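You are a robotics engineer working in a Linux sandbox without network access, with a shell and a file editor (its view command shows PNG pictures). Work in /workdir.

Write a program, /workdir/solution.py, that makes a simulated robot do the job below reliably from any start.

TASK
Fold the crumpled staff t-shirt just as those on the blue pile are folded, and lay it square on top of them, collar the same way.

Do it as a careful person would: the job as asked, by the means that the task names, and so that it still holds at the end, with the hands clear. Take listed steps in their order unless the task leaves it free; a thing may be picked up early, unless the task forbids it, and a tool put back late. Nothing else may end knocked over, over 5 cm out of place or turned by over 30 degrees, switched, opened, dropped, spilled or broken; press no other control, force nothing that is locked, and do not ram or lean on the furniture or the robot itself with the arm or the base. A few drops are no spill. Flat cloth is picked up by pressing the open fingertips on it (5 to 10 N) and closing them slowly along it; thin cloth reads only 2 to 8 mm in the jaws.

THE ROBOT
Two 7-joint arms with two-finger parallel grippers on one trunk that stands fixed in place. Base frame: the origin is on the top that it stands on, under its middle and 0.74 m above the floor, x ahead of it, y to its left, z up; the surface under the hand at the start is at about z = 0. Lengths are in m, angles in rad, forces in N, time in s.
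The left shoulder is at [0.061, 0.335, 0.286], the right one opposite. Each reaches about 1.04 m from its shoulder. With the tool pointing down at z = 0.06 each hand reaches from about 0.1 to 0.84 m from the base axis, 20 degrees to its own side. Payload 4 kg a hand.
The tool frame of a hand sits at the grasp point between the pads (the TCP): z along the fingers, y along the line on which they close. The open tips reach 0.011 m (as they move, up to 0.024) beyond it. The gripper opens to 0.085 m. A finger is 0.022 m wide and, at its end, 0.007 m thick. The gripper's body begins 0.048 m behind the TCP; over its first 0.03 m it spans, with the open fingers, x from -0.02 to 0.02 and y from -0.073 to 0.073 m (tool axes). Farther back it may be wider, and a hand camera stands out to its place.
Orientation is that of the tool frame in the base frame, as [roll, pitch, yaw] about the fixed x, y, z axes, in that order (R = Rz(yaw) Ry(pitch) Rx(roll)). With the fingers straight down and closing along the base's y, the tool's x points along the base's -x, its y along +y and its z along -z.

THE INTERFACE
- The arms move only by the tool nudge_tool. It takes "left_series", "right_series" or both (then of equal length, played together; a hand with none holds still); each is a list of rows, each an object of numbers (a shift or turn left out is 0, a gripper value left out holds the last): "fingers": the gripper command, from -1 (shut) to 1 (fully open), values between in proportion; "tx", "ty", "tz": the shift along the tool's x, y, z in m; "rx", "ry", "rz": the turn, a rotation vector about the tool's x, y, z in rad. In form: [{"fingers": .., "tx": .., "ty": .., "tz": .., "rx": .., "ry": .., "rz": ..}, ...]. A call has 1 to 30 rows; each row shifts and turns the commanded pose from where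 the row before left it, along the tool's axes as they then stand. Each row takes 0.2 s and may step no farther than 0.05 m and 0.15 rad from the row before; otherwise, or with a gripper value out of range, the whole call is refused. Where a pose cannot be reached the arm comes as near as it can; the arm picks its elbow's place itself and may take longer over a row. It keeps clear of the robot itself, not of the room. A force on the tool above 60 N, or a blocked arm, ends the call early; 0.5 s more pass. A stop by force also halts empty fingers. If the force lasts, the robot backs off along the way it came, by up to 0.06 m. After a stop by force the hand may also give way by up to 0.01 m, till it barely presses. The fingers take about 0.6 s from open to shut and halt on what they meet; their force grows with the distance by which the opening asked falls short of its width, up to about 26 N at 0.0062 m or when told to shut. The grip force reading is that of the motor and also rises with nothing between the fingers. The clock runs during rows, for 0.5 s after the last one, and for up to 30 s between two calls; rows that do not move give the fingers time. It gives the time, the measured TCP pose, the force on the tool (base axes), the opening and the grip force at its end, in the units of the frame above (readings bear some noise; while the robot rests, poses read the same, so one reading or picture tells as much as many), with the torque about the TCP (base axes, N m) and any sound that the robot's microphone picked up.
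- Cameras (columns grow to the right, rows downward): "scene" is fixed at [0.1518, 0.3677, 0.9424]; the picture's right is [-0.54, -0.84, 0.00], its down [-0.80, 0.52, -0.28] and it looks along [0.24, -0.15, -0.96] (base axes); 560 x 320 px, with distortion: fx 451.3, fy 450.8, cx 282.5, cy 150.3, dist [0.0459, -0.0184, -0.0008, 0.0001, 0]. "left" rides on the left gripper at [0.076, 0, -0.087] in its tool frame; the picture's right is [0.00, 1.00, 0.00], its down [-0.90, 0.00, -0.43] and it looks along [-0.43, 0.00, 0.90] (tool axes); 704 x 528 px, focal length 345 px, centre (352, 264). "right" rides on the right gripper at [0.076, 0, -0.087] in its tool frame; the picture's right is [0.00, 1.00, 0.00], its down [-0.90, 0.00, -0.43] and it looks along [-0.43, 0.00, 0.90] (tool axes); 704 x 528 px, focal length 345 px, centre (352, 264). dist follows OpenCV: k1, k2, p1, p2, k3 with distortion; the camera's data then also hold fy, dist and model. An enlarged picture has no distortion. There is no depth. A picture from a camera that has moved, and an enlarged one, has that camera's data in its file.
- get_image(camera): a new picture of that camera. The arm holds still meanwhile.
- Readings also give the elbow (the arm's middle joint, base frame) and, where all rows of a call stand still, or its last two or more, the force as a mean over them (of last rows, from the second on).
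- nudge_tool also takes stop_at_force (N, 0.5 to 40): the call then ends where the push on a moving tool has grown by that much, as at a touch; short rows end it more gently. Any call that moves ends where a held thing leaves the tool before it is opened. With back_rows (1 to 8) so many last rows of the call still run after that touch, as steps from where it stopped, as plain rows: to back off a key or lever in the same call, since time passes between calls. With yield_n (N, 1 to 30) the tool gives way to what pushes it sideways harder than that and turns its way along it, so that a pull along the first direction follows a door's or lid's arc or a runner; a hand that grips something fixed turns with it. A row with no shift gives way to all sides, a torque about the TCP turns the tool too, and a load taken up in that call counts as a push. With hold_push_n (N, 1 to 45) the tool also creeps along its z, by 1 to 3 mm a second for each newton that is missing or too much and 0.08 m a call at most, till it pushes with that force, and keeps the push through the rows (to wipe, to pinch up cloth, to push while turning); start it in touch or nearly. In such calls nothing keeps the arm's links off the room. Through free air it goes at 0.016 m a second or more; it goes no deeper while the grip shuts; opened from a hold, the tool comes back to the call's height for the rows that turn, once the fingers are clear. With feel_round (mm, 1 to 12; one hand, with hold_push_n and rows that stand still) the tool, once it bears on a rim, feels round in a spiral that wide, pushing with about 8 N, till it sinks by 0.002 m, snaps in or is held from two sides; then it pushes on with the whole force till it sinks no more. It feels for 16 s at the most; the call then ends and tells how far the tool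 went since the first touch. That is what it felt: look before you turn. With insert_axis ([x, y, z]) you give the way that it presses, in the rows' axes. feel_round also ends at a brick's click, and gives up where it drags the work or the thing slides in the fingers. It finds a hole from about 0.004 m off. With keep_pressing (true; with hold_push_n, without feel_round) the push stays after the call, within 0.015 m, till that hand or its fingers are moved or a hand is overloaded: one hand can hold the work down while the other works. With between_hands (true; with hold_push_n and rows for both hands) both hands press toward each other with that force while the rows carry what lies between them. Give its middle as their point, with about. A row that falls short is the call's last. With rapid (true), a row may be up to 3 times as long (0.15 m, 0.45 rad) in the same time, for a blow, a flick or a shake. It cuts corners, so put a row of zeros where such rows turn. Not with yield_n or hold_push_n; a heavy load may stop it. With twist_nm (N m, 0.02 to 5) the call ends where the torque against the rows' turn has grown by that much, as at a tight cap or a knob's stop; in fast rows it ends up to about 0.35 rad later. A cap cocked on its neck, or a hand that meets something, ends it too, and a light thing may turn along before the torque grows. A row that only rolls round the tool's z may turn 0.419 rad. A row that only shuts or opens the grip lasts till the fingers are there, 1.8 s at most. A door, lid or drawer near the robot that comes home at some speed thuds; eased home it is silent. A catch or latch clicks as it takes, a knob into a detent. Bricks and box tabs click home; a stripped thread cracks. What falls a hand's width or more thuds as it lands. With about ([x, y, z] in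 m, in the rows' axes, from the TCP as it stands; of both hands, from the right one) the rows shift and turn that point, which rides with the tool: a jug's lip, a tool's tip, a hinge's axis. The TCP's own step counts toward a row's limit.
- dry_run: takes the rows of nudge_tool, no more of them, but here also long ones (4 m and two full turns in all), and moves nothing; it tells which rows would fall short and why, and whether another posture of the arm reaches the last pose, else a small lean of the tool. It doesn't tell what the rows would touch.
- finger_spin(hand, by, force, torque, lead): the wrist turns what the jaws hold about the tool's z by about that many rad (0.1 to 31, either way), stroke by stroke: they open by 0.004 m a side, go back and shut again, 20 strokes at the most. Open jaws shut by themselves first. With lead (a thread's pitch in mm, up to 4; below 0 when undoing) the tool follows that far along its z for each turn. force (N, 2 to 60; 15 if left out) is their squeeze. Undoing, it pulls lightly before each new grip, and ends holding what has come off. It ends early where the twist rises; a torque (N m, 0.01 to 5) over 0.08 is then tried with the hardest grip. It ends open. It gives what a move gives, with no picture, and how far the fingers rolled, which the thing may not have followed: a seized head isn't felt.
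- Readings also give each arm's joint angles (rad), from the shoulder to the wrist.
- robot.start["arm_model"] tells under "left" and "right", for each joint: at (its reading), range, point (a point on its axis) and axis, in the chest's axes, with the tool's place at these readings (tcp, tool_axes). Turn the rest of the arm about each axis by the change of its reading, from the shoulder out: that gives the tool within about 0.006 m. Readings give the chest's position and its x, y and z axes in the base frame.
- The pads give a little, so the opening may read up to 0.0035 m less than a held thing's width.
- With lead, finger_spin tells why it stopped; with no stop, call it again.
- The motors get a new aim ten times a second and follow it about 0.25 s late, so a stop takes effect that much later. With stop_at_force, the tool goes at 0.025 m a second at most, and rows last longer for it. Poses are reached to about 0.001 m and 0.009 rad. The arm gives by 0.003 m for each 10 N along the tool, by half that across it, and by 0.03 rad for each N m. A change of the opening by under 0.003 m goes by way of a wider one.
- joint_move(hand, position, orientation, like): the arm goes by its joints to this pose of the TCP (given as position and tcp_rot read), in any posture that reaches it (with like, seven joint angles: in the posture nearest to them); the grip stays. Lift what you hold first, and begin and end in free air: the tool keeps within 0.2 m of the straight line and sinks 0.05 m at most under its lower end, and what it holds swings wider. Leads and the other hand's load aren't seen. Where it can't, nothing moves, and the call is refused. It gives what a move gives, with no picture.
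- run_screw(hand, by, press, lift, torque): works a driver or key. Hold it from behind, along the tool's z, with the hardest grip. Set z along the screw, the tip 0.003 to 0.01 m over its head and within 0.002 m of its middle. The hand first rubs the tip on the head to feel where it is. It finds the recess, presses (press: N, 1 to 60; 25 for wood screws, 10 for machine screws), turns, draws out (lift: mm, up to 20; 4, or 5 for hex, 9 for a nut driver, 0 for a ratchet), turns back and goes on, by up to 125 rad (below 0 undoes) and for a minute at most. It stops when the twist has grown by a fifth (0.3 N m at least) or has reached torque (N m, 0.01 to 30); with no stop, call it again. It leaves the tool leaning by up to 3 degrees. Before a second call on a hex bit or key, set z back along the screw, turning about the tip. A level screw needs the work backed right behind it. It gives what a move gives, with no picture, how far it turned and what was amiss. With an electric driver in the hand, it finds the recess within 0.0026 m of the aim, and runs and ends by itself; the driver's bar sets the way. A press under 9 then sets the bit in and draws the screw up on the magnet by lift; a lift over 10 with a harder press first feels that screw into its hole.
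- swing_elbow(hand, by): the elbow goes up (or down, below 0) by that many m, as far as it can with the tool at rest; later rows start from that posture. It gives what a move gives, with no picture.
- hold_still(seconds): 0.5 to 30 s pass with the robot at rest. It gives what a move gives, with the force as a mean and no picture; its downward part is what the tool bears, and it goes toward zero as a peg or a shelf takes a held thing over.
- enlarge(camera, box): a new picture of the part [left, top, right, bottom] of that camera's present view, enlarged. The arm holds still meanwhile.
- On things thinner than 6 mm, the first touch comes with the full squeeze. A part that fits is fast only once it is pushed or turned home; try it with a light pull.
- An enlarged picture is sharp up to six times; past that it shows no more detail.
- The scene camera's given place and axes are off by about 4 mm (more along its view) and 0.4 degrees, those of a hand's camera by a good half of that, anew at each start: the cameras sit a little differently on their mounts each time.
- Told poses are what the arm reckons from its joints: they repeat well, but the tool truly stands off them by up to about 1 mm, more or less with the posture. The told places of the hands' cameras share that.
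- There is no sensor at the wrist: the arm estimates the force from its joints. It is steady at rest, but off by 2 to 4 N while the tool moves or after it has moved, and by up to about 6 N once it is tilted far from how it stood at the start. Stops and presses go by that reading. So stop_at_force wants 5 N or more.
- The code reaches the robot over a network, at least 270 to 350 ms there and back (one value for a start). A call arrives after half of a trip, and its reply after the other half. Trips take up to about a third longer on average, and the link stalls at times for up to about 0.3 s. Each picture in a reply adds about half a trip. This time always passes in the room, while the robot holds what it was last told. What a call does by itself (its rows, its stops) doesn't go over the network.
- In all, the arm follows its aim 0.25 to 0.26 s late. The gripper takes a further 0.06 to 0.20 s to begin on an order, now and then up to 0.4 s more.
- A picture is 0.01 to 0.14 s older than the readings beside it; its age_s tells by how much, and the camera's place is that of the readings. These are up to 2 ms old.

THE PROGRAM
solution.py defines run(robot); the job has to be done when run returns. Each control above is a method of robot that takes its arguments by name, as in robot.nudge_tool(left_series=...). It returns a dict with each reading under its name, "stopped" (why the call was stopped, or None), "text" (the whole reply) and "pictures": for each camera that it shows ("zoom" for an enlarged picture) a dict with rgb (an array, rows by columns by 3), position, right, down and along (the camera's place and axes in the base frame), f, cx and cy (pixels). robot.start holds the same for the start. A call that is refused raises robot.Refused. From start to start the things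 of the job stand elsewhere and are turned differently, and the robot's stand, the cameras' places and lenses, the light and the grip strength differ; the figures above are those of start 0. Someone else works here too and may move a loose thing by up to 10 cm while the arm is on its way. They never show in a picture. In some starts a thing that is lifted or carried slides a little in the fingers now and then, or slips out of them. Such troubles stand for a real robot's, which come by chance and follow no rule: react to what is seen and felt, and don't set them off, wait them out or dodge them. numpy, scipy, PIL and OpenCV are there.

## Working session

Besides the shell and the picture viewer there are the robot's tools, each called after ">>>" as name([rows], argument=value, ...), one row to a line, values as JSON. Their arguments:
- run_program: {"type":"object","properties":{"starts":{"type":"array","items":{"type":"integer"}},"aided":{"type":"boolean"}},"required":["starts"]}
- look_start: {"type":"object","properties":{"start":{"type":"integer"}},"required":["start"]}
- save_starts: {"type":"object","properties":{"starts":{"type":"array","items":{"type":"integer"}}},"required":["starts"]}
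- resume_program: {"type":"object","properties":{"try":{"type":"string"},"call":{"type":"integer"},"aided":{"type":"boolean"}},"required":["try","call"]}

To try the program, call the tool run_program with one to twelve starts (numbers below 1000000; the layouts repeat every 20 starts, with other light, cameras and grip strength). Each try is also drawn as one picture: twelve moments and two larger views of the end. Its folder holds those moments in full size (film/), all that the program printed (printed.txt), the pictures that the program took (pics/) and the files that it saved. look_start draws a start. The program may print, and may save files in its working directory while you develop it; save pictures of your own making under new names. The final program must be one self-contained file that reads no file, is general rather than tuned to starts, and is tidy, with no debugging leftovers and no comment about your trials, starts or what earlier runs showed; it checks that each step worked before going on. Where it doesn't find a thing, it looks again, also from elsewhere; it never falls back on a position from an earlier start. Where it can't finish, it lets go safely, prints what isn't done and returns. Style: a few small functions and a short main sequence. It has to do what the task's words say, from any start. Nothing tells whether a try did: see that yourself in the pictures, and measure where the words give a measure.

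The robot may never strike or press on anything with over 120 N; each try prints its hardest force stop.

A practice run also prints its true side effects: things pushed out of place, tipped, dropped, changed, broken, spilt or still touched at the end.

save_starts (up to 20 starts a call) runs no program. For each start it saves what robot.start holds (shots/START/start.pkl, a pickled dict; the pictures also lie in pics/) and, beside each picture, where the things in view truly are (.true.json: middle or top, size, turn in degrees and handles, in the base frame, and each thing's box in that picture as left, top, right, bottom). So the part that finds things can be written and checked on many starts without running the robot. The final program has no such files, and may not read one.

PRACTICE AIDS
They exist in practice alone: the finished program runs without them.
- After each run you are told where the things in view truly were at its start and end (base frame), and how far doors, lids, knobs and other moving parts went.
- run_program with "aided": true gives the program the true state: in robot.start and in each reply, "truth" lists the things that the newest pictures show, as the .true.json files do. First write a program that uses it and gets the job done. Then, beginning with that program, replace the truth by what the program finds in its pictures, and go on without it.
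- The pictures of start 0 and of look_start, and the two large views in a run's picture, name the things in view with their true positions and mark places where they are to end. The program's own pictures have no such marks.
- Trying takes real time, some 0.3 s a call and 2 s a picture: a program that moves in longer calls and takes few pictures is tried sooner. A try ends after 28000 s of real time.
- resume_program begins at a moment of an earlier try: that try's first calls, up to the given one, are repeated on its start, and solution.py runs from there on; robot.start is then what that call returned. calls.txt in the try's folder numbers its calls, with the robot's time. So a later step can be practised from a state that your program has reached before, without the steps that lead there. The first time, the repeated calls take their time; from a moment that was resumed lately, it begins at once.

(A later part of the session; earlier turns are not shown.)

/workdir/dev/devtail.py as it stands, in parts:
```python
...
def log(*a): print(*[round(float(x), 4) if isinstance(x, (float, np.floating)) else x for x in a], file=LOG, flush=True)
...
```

>>> run_program(starts=[42,43,44,45,46,49,51,53,33,37,38,48])

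```text
start 42: the program ran to its end; ended at 221 s after 76 calls; force stops 0; side effects: none; picture: runs/020_start42/film.png
truly, at the start (base frame, m): crumpled staff t-shirt middle [0.243, 0.455, 0.021], its own corners (two of the hem, then the upper outer ends) [[0.15, 0.565, 0.002], [0.12, 0.436, 0.001], [0.145, 0.581, 0.025], [0.331, 0.449, 0.027]], the middle of its top edge [0.462, 0.52, 0.002], 27% lying open
truly, at the end (base frame, m): crumpled staff t-shirt middle [0.173, 0.806, 0.052], its own corners (two of the hem, then the upper outer ends) [[0.308, 0.87, 0.047], [0.31, 0.739, 0.053], [0.235, 0.867, 0.053], [0.209, 0.762, 0.048]], the middle of its top edge [0.357, 0.803, 0.041], 28% lying open; folded staff t-shirt middle [0.195, 0.802, 0.029], turned -89.0 degrees; folded staff t-shirt middle [0.201, 0.794, 0.009], turned -91.0 degrees

start 43: the program ran to its end; ended at 213 s after 76 calls; force stops 0; side effects: none; picture: runs/020_start43/film.png
truly, at the start (base frame, m): crumpled staff t-shirt middle [0.255, 0.477, 0.021], its own corners (two of the hem, then the upper outer ends) [[0.152, 0.579, 0.002], [0.134, 0.447, 0.001], [0.146, 0.594, 0.025], [0.343, 0.48, 0.027]], the middle of its top edge [0.467, 0.563, 0.002], 26% lying open; folded staff t-shirt middle [0.195, 0.802, 0.029], turned -89.0 degrees; folded staff t-shirt middle [0.201, 0.794, 0.009], turned -91.0 degrees
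truly, at the end (base frame, m): crumpled staff t-shirt middle [0.179, 0.794, 0.052], its own corners (two of the hem, then the upper outer ends) [[0.304, 0.85, 0.048], [0.31, 0.737, 0.046], [0.244, 0.855, 0.052], [0.235, 0.754, 0.051]], the middle of its top edge [0.356, 0.787, 0.041], 29% lying open; folded staff t-shirt middle [0.193, 0.804, 0.029], turned -89.0 degrees

start 44: the program ran to its end; ended at 155 s after 62 calls; force stops 0; side effects: none; picture: runs/020_start44/film.png
truly, at the start (base frame, m): crumpled staff t-shirt middle [0.251, 0.463, 0.021], its own corners (two of the hem, then the upper outer ends) [[0.157, 0.573, 0.002], [0.128, 0.443, 0.001], [0.152, 0.588, 0.025], [0.339, 0.459, 0.027]], the middle of its top edge [0.469, 0.531, 0.002], 27% lying open; folded staff t-shirt middle [0.195, 0.802, 0.029], turned -89.0 degrees; folded staff t-shirt middle [0.201, 0.794, 0.009], turned -91.0 degrees
truly, at the end (base frame, m): crumpled staff t-shirt middle [0.438, 0.657, 0.039], its own corners (two of the hem, then the upper outer ends) [[0.412, 0.63, 0.049], [0.383, 0.652, 0.087], [0.364, 0.745, 0.04], [0.456, 0.728, 0.001]], the middle of its top edge [0.43, 0.603, 0.007], 12% lying open
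Not done: the shirt does not lie neatly folded on the pile (fold sides: the shirt is not in view).

start 45: the program ran to its end; ended at 261 s after 94 calls; force stops 0; side effects: none; picture: runs/020_start45/film.png
truly, at the start (base frame, m): crumpled staff t-shirt middle [0.285, 0.465, 0.021], its own corners (two of the hem, then the upper outer ends) [[0.192, 0.576, 0.002], [0.162, 0.446, 0.001], [0.187, 0.591, 0.025], [0.373, 0.459, 0.027]], the middle of its top edge [0.504, 0.529, 0.002], 27% lying open
truly, at the end (base frame, m): crumpled staff t-shirt middle [0.176, 0.79, 0.053], its own corners (two of the hem, then the upper outer ends) [[0.304, 0.817, 0.049], [0.308, 0.709, 0.051], [0.245, 0.825, 0.052], [0.215, 0.714, 0.054]], the middle of its top edge [0.312, 0.801, 0.048], 25% lying open; folded staff t-shirt middle [0.195, 0.802, 0.029], turned -89.0 degrees; folded staff t-shirt middle [0.201, 0.794, 0.009], turned -91.0 degrees

start 46: the program ran to its end; ended at 245 s after 94 calls; force stops 0; side effects: none; picture: runs/020_start46/film.png
truly, at the start (base frame, m): crumpled staff t-shirt middle [0.237, 0.468, 0.021], its own corners (two of the hem, then the upper outer ends) [[0.136, 0.572, 0.002], [0.116, 0.44, 0.001], [0.13, 0.587, 0.025], [0.325, 0.469, 0.027]], the middle of its top edge [0.451, 0.549, 0.002], 27% lying open; folded staff t-shirt middle [0.195, 0.802, 0.029], turned -89.0 degrees; folded staff t-shirt middle [0.201, 0.794, 0.009], turned -91.0 degrees
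truly, at the end (base frame, m): crumpled staff t-shirt middle [0.174, 0.802, 0.053], its own corners (two of the hem, then the upper outer ends) [[0.29, 0.846, 0.046], [0.289, 0.708, 0.049], [0.243, 0.86, 0.055], [0.242, 0.769, 0.045]], the middle of its top edge [0.352, 0.788, 0.041], 27% lying open; folded staff t-shirt middle [0.195, 0.802, 0.029], turned -89.0 degrees; folded staff t-shirt middle [0.201, 0.794, 0.009], turned -91.0 degrees

start 49: the program ran to its end; ended at 245 s after 91 calls; force stops 0; side effects: none; picture: runs/020_start49/film.png
truly, at the start (base frame, m): crumpled staff t-shirt middle [0.3, 0.448, 0.021], its own corners (two of the hem, then the upper outer ends) [[0.204, 0.557, 0.002], [0.177, 0.426, 0.001], [0.199, 0.572, 0.025], [0.388, 0.444, 0.027]], the middle of its top edge [0.517, 0.518, 0.002], 26% lying open
truly, at the end (base frame, m): crumpled staff t-shirt middle [0.169, 0.803, 0.054], its own corners (two of the hem, then the upper outer ends) [[0.279, 0.842, 0.056], [0.227, 0.654, 0.038], [0.244, 0.878, 0.055], [0.233, 0.79, 0.056]], the middle of its top edge [0.331, 0.803, 0.041], 27% lying open; folded staff t-shirt middle [0.193, 0.804, 0.029], turned -89.0 degrees; folded staff t-shirt middle [0.201, 0.795, 0.009], turned -91.0 degrees

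start 51: the program ran to its end; ended at 216 s after 76 calls; force stops 0; side effects: none; picture: runs/020_start51/film.png
truly, at the start (base frame, m): crumpled staff t-shirt middle [0.265, 0.445, 0.021], its own corners (two of the hem, then the upper outer ends) [[0.173, 0.557, 0.002], [0.141, 0.428, 0.001], [0.168, 0.572, 0.025], [0.353, 0.439, 0.027]], the middle of its top edge [0.485, 0.508, 0.002], 26% lying open
truly, at the end (base frame, m): crumpled staff t-shirt middle [0.182, 0.805, 0.053], its own corners (two of the hem, then the upper outer ends) [[0.314, 0.888, 0.048], [0.299, 0.747, 0.064], [0.252, 0.822, 0.049], [0.246, 0.752, 0.048]], the middle of its top edge [0.357, 0.814, 0.041], 28% lying open; folded staff t-shirt middle [0.193, 0.804, 0.029], turned -89.0 degrees; folded staff t-shirt middle [0.201, 0.795, 0.009], turned -91.0 degrees

start 53: the program ran to its end; ended at 254 s after 94 calls; force stops 0; side effects: none; picture: runs/020_start53/film.png
truly, at the start (base frame, m): crumpled staff t-shirt middle [0.268, 0.446, 0.022], its own corners (two of the hem, then the upper outer ends) [[0.164, 0.546, 0.002], [0.148, 0.414, 0.001], [0.157, 0.561, 0.025], [0.356, 0.45, 0.027]], the middle of its top edge [0.479, 0.534, 0.002], 27% lying open
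truly, at the end (base frame, m): crumpled staff t-shirt middle [0.143, 0.797, 0.056], its own corners (two of the hem, then the upper outer ends) [[0.28, 0.823, 0.054], [0.218, 0.653, 0.039], [0.204, 0.784, 0.056], [0.173, 0.785, 0.054]], the middle of its top edge [0.296, 0.766, 0.058], 27% lying open; folded staff t-shirt middle [0.188, 0.807, 0.029], turned -90.0 degrees; folded staff t-shirt middle [0.201, 0.794, 0.009], turned -91.0 degrees

start 33: the program ran to its end; ended at 212 s after 76 calls; force stops 0; side effects: none; picture: runs/020_start33/film.png
truly, at the start (base frame, m): crumpled staff t-shirt middle [0.268, 0.446, 0.022], its own corners (two of the hem, then the upper outer ends) [[0.164, 0.546, 0.002], [0.148, 0.414, 0.001], [0.157, 0.561, 0.025], [0.356, 0.45, 0.027]], the middle of its top edge [0.479, 0.534, 0.002], 27% lying open; folded staff t-shirt middle [0.195, 0.802, 0.029], turned -89.0 degrees
truly, at the end (base frame, m): crumpled staff t-shirt middle [0.177, 0.802, 0.051], its own corners (two of the hem, then the upper outer ends) [[0.313, 0.877, 0.047], [0.305, 0.747, 0.055], [0.24, 0.853, 0.049], [0.247, 0.758, 0.049]], the middle of its top edge [0.352, 0.772, 0.041], 29% lying open; folded staff t-shirt middle [0.188, 0.806, 0.029], turned -90.0 degrees; folded staff t-shirt middle [0.199, 0.795, 0.009], turned -92.0 degrees

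start 37: the program ran to its end; ended at 246 s after 94 calls; force stops 0; side effects: none; picture: runs/020_start37/film.png
truly, at the start (base frame, m): crumpled staff t-shirt middle [0.262, 0.469, 0.021], its own corners (two of the hem, then the upper outer ends) [[0.158, 0.569, 0.002], [0.142, 0.437, 0.001], [0.151, 0.584, 0.025], [0.35, 0.473, 0.027]], the middle of its top edge [0.473, 0.557, 0.002], 27% lying open
truly, at the end (base frame, m): crumpled staff t-shirt middle [0.171, 0.803, 0.053], its own corners (two of the hem, then the upper outer ends) [[0.305, 0.823, 0.052], [0.314, 0.72, 0.044], [0.235, 0.86, 0.053], [0.231, 0.736, 0.048]], the middle of its top edge [0.341, 0.794, 0.046], 26% lying open; folded staff t-shirt middle [0.195, 0.802, 0.029], turned -89.0 degrees; folded staff t-shirt middle [0.201, 0.794, 0.009], turned -91.0 degrees

start 38: the program ran to its end; ended at 247 s after 94 calls; force stops 0; side effects: none; picture: runs/020_start38/film.png
truly, at the start (base frame, m): crumpled staff t-shirt middle [0.286, 0.455, 0.021], its own corners (two of the hem, then the upper outer ends) [[0.181, 0.554, 0.002], [0.166, 0.422, 0.001], [0.175, 0.569, 0.025], [0.374, 0.459, 0.027]], the middle of its top edge [0.497, 0.544, 0.002], 27% lying open
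truly, at the end (base frame, m): crumpled staff t-shirt middle [0.126, 0.783, 0.052], its own corners (two of the hem, then the upper outer ends) [[0.247, 0.829, 0.05], [0.231, 0.684, 0.046], [0.192, 0.814, 0.055], [0.186, 0.705, 0.052]], the middle of its top edge [0.296, 0.795, 0.041], 26% lying open; folded staff t-shirt middle [0.191, 0.805, 0.029], turned -89.0 degrees; folded staff t-shirt middle [0.201, 0.795, 0.009], turned -91.0 degrees

start 48: the program ran to its end; ended at 199 s after 76 calls; force stops 0; side effects: none; picture: runs/020_start48/film.png
truly, at the start (base frame, m): crumpled staff t-shirt middle [0.289, 0.446, 0.021], its own corners (two of the hem, then the upper outer ends) [[0.204, 0.563, 0.002], [0.166, 0.435, 0.001], [0.2, 0.578, 0.025], [0.377, 0.435, 0.027]], the middle of its top edge [0.513, 0.497, 0.002], 27% lying open
truly, at the end (base frame, m): crumpled staff t-shirt middle [0.182, 0.816, 0.051], its own corners (two of the hem, then the upper outer ends) [[0.304, 0.899, 0.048], [0.313, 0.738, 0.046], [0.243, 0.881, 0.053], [0.251, 0.767, 0.056]], the middle of its top edge [0.365, 0.823, 0.041], 28% lying open; folded staff t-shirt middle [0.195, 0.802, 0.029], turned -89.0 degrees; folded staff t-shirt middle [0.201, 0.794, 0.009], turned -91.0 degrees
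```

```bash
cd /workdir/dev; python3 t4.py 020 'v2,v3,v4,v4*' 33,37,38,42 0.0016 1; cp o.png o1.png; python3 t4.py 020 'v2,v3,v4,v4*' 43,44,45,46 0.0016 1; cp o.png o2.png;  python3 t4.py 020 'v2,v3,v4,v4*' 48,49,51,53 0.0016 1; cat > rep.sh <<'EOF'
for d in $(ls -d ../runs/$1_start* | sort -V); do echo == $d $(head -1 $d/log.txt) T: $(grep '^   T' $d/log.txt | awk '{printf "%.1f ", $2-$3}'); grep -E '^(strip|top|SETB|tips)' $d/log.txt | sed 's/array//g' | cut -c1-200; done
EOF
sh rep.sh 020
```

```text
== ../runs/020_start33 {'dl': 0.008, 'dr2': 0.012} T: -2.4 -3.0 0.8 1.0
tips [0.3766 0.0529] [(([0.3928, 0.0571]), 66.5244425540314)]
strip 0.3694 0.308 0.5829 (([0.4337, 0.2354]), -95.0, 0.96825695)
top [ 0.011  -0.1451  0.013   0.0173  5.4025] over 0.0013 0.0173 0.0171 0.013 [ 0.006 -0.014] (0.0, 0.9511571)
top [ 0.0042 -0.1415  0.0143  0.0259  0.9423] over 0.0017 0.0115 0.0259 0.0129 [-0.002 -0.016] (-7.5, 0.9621544)
== ../runs/020_start37 {} T: 2.2 3.4 4.5 7.3
tips [0.3845 0.0529] [(([0.3864, 0.0581]), 71.08049344038933)]
strip 0.3638 0.3135 0.5781 (([0.4383, 0.2318]), -93.5, 0.97206855)
top [ 0.0039 -0.1373  0.0011  0.0092  5.1107] over 0.0092 0.0078 0.0075 0.013 [0.    0.002] (3.0, 0.9421996)
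top [ 0.023  -0.1332  0.0029  0.01    0.6594] over 0.0093 0.0063 0.01 0.0122 [-0.004  0.   ] (0.0, 0.9686031)
top [ 0.011  -0.134   0.0163  0.0217  0.2822] over 0.0098 -0.0049 0.0217 0.0119 [-0.018 -0.002] (-11.0, 0.9478607)
top [ 0.017  -0.1333  0.0053  0.0118  0.9435] over 0.0088 -0.0051 0.0118 0.0129 [-0.006  0.014] (-9.5, 0.94613934)
== ../runs/020_start38 {'ul': 0.14} T: 2.2 2.9 2.6 5.2
tips [0.3821 0.0435] [(([0.3902, 0.0333]), 66.87866303602726)]
strip 0.3599 0.3105 0.5703 (([0.44  , 0.2279]), -95.0, 0.9723011)
top [ 0.0069 -0.1323  0.0002  0.0131  3.1074] over 0.0066 0.0131 0.0054 0.0156 [0.004 0.014] (0.0, 0.9411905)
top [-0.0138 -0.1343  0.0361  0.0386  5.6073] over 0.0386 -0.0028 0.0382 -0.0026 [-0.034 -0.018] (0.0, 0.91360146)
top [-0.0347 -0.139   0.0271  0.0421  2.2071] over 0.0421 -0.0035 0.0294 -0.002 [-0.028  0.006] (-11.5, 0.9032015)
top [-0.0388 -0.1492  0.0233  0.0459  5.6916] over 0.0459 -0.0037 0.0291 -0.0023 [-0.016  0.036] (-9.5, 0.86617756)
== ../runs/020_start42 {} T: -0.3 -0.3 0.6 2.0
tips [0.3843 0.0529] [(([0.3851, 0.0555]), 73.49770338925518)]
strip 0.3505 0.3154 0.5845 (([0.4368, 0.2245]), -94.0, 0.97181803)
top [ 0.0043 -0.1406 -0.0005  0.0119  3.336 ] over 0.0119 0.0108 0.0028 0.0184 [-0.002  0.   ] (2.0, 0.95135874)
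top [ 0.0005 -0.1378  0.0006  0.0134  0.0307] over 0.0134 0.0042 0.0067 0.0175 [-0.008 -0.002] (-3.0, 0.9639319)
== ../runs/020_start43 {'ul': 0.14} T: 2.1 4.0 5.5 8.7
tips [0.3783 0.0461] [(([0.3786, 0.0385]), 76.37701322042372)]
strip 0.3617 0.3147 0.5952 (([0.4325, 0.2257]), -90.0, 0.96463066)
top [ 0.018  -0.1582  0.007   0.017   5.9068] over 0.0084 0.017 0.0153 0.0095 [ 0.012 -0.014] (10.5, 0.91913533)
top [ 0.01   -0.1542  0.0123  0.0171  0.4697] over 0.0096 0.0093 0.0171 0.0081 [ 0.002 -0.018] (0.0, 0.96362233)
== ../runs/020_start44 {'dl': 0.008, 'dr2': 0.012} T: 1.9 1.2 2.7
tips [0.3804 0.0534] [(([0.3896, 0.0634]), 68.65328079279416)]
SETBACK fold sides: stopped in row 1 (right hand): the held thing left the tool; the commanded pose is now the measured one
SETBACK fold sides: the shirt is not in view
SETBACK fold sides: the shirt is not in view
== ../runs/020_start45 {'gap': 0.055} T: 2.1 3.4 4.8 5.8
tips [0.3802 0.0533] [(([0.3659, 0.0478]), 74.05686672850216)]
strip 0.3625 0.3082 0.5771 (([0.4351, 0.2305]), -94.0, 0.96785694)
top [-0.0057 -0.1575  0.0344  0.0362  2.8035] over 0.0074 -0.0021 0.0362 -0.0006 [-0.014 -0.026] (-2.0, 0.9404841)
top [-0.0001 -0.1524  0.0249  0.0274  3.0802] over 0.0065 -0.0033 0.0274 -0.0004 [-0.002  0.002] (-3.0, 0.9595617)
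top [ 0.0052 -0.1509  0.0163  0.0206  3.623 ] over 0.0038 -0.0027 0.0206 -0.0002 [0.008 0.028] (-4.5, 0.90477735)
top [ 0.0062 -0.1495  0.0161  0.0206  2.2327] over 0.0036 -0.0034 0.0206 0.0053 [0.01  0.038] (-5.0, 0.863806)
== ../runs/020_start46 {'ul': 0.14} T: -0.9 0.0 4.2 3.8
tips [0.3788 0.0473] [(([0.3898, 0.0546]), 67.76446457162903)]
strip 0.3689 0.3159 0.5853 (([0.4308, 0.2409]), -94.5, 0.9733168)
top [-0.0011 -0.1447  0.0257  0.0361  5.7797] over 0.0096 0.0076 0.0361 0.0112 [-0.014 -0.024] (0.0, 0.93404853)
top [ 0.0019 -0.14    0.0145  0.0183  4.6074] over 0.0068 -0.0052 0.0183 0.0114 [-0.002 -0.006] (-5.0, 0.9533283)
top [ 0.0001 -0.1411  0.0173  0.0225  1.6882] over 0.0075 -0.0043 0.0225 0.0126 [-0.012 -0.014] (-7.5, 0.93905634)
top [ 0.026  -0.1402  0.0115  0.0172  4.792 ] over 0.0068 -0.0052 0.0172 0.0134 [-0.002  0.004] (-6.0, 0.9362143)
== ../runs/020_start48 {} T: 3.8 4.4 5.3 6.4
tips [0.3822 0.0515] [(([0.3772, 0.0536]), 67.01485998976533)]
strip 0.3496 0.3095 0.579 (([0.4405, 0.2016]), -88.0, 0.9613711)
top [ 0.018  -0.1327 -0.0093  0.0204  2.3291] over 0.0131 0.0204 -0.0031 0.0211 [0.022 0.02 ] (7.0, 0.9427867)
top [ 0.0059 -0.1313 -0.0093  0.0138  0.3015] over 0.0138 0.0132 -0.0025 0.0208 [0.016 0.016] (0.0, 0.9671765)
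== ../runs/020_start49 {'dl': 0.008, 'dr2': 0.012} T: 5.7
tips [0.3848 0.0522] [(([0.388 , 0.0616]), 70.24808491027721)]
strip 0.3641 0.3204 0.5938 (([0.433 , 0.2261]), -92.5, 0.97316825)
top [ 0.011  -0.1606  0.0337  0.0448  4.271 ] over -0.0017 0.0113 0.0448 -0.0018 [ 0.008 -0.032] (6.5, 0.92093503)
top [-0.0072 -0.1569  0.0309  0.0324  1.1626] over 0.0134 -0.0066 0.0324 0.009 [ 0.012 -0.002] (-5.5, 0.9515073)
top [-0.0144 -0.1664  0.0352  0.0432  4.0108] over 0.0228 -0.0056 0.0432 0.0131 [0.022 0.028] (-7.5, 0.9056075)
top [-0.0021 -0.1713  0.0185  0.0474  5.6411] over 0.0049 -0.0061 0.0474 0.0159 [0.028 0.06 ] (0.0, 0.8834934)
== ../runs/020_start51 {} T:
tips [0.3821 0.0496] []
strip 0.3341 0.3136 0.583 (([0.452 , 0.2001]), -90.0, 0.9712723)
top [ 0.018  -0.145  -0.0077  0.0194  4.02  ] over 0.0089 0.0194 0.0024 0.0188 [0.006 0.024] (6.0, 0.9499561)
top [ 0.014  -0.1437  0.0002  0.01    0.3491] over 0.01 0.0091 0.0012 0.0177 [0.   0.02] (0.0, 0.9636407)
== ../runs/020_start53 {'ul': 0.14, 'gap': 0.055} T: 1.7 4.6 3.8 8.0
tips [0.3797 0.0454] [(([0.3916, 0.056 ]), 70.2925149147351)]
strip 0.3715 0.3145 0.5863 (([0.4275, 0.2615]), -96.0, 0.96769303)
top [ 0.0057 -0.1653  0.0445  0.0575  3.2624] over -0.0028 0.0151 0.0575 -0.0013 [-0.032 -0.072] (2.5, 0.8698134)
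top [-0.009  -0.1763  0.0476  0.0539  3.4079] over 0.0167 -0.0055 0.0539 -0.001 [-0.028 -0.05 ] (-14.5, 0.8950532)
top [-0.0176 -0.1488  0.0423  0.0485  4.4579] over 0.0356 -0.0046 0.0485 -0.0009 [-0.034  0.   ] (155.0, 0.77345914)
top [-0.0292 -0.1448  0.0318  0.0387  2.6204] over 0.0354 -0.0046 0.0387 0.0129 [-0.042  0.044] (143.0, 0.63607806)
```

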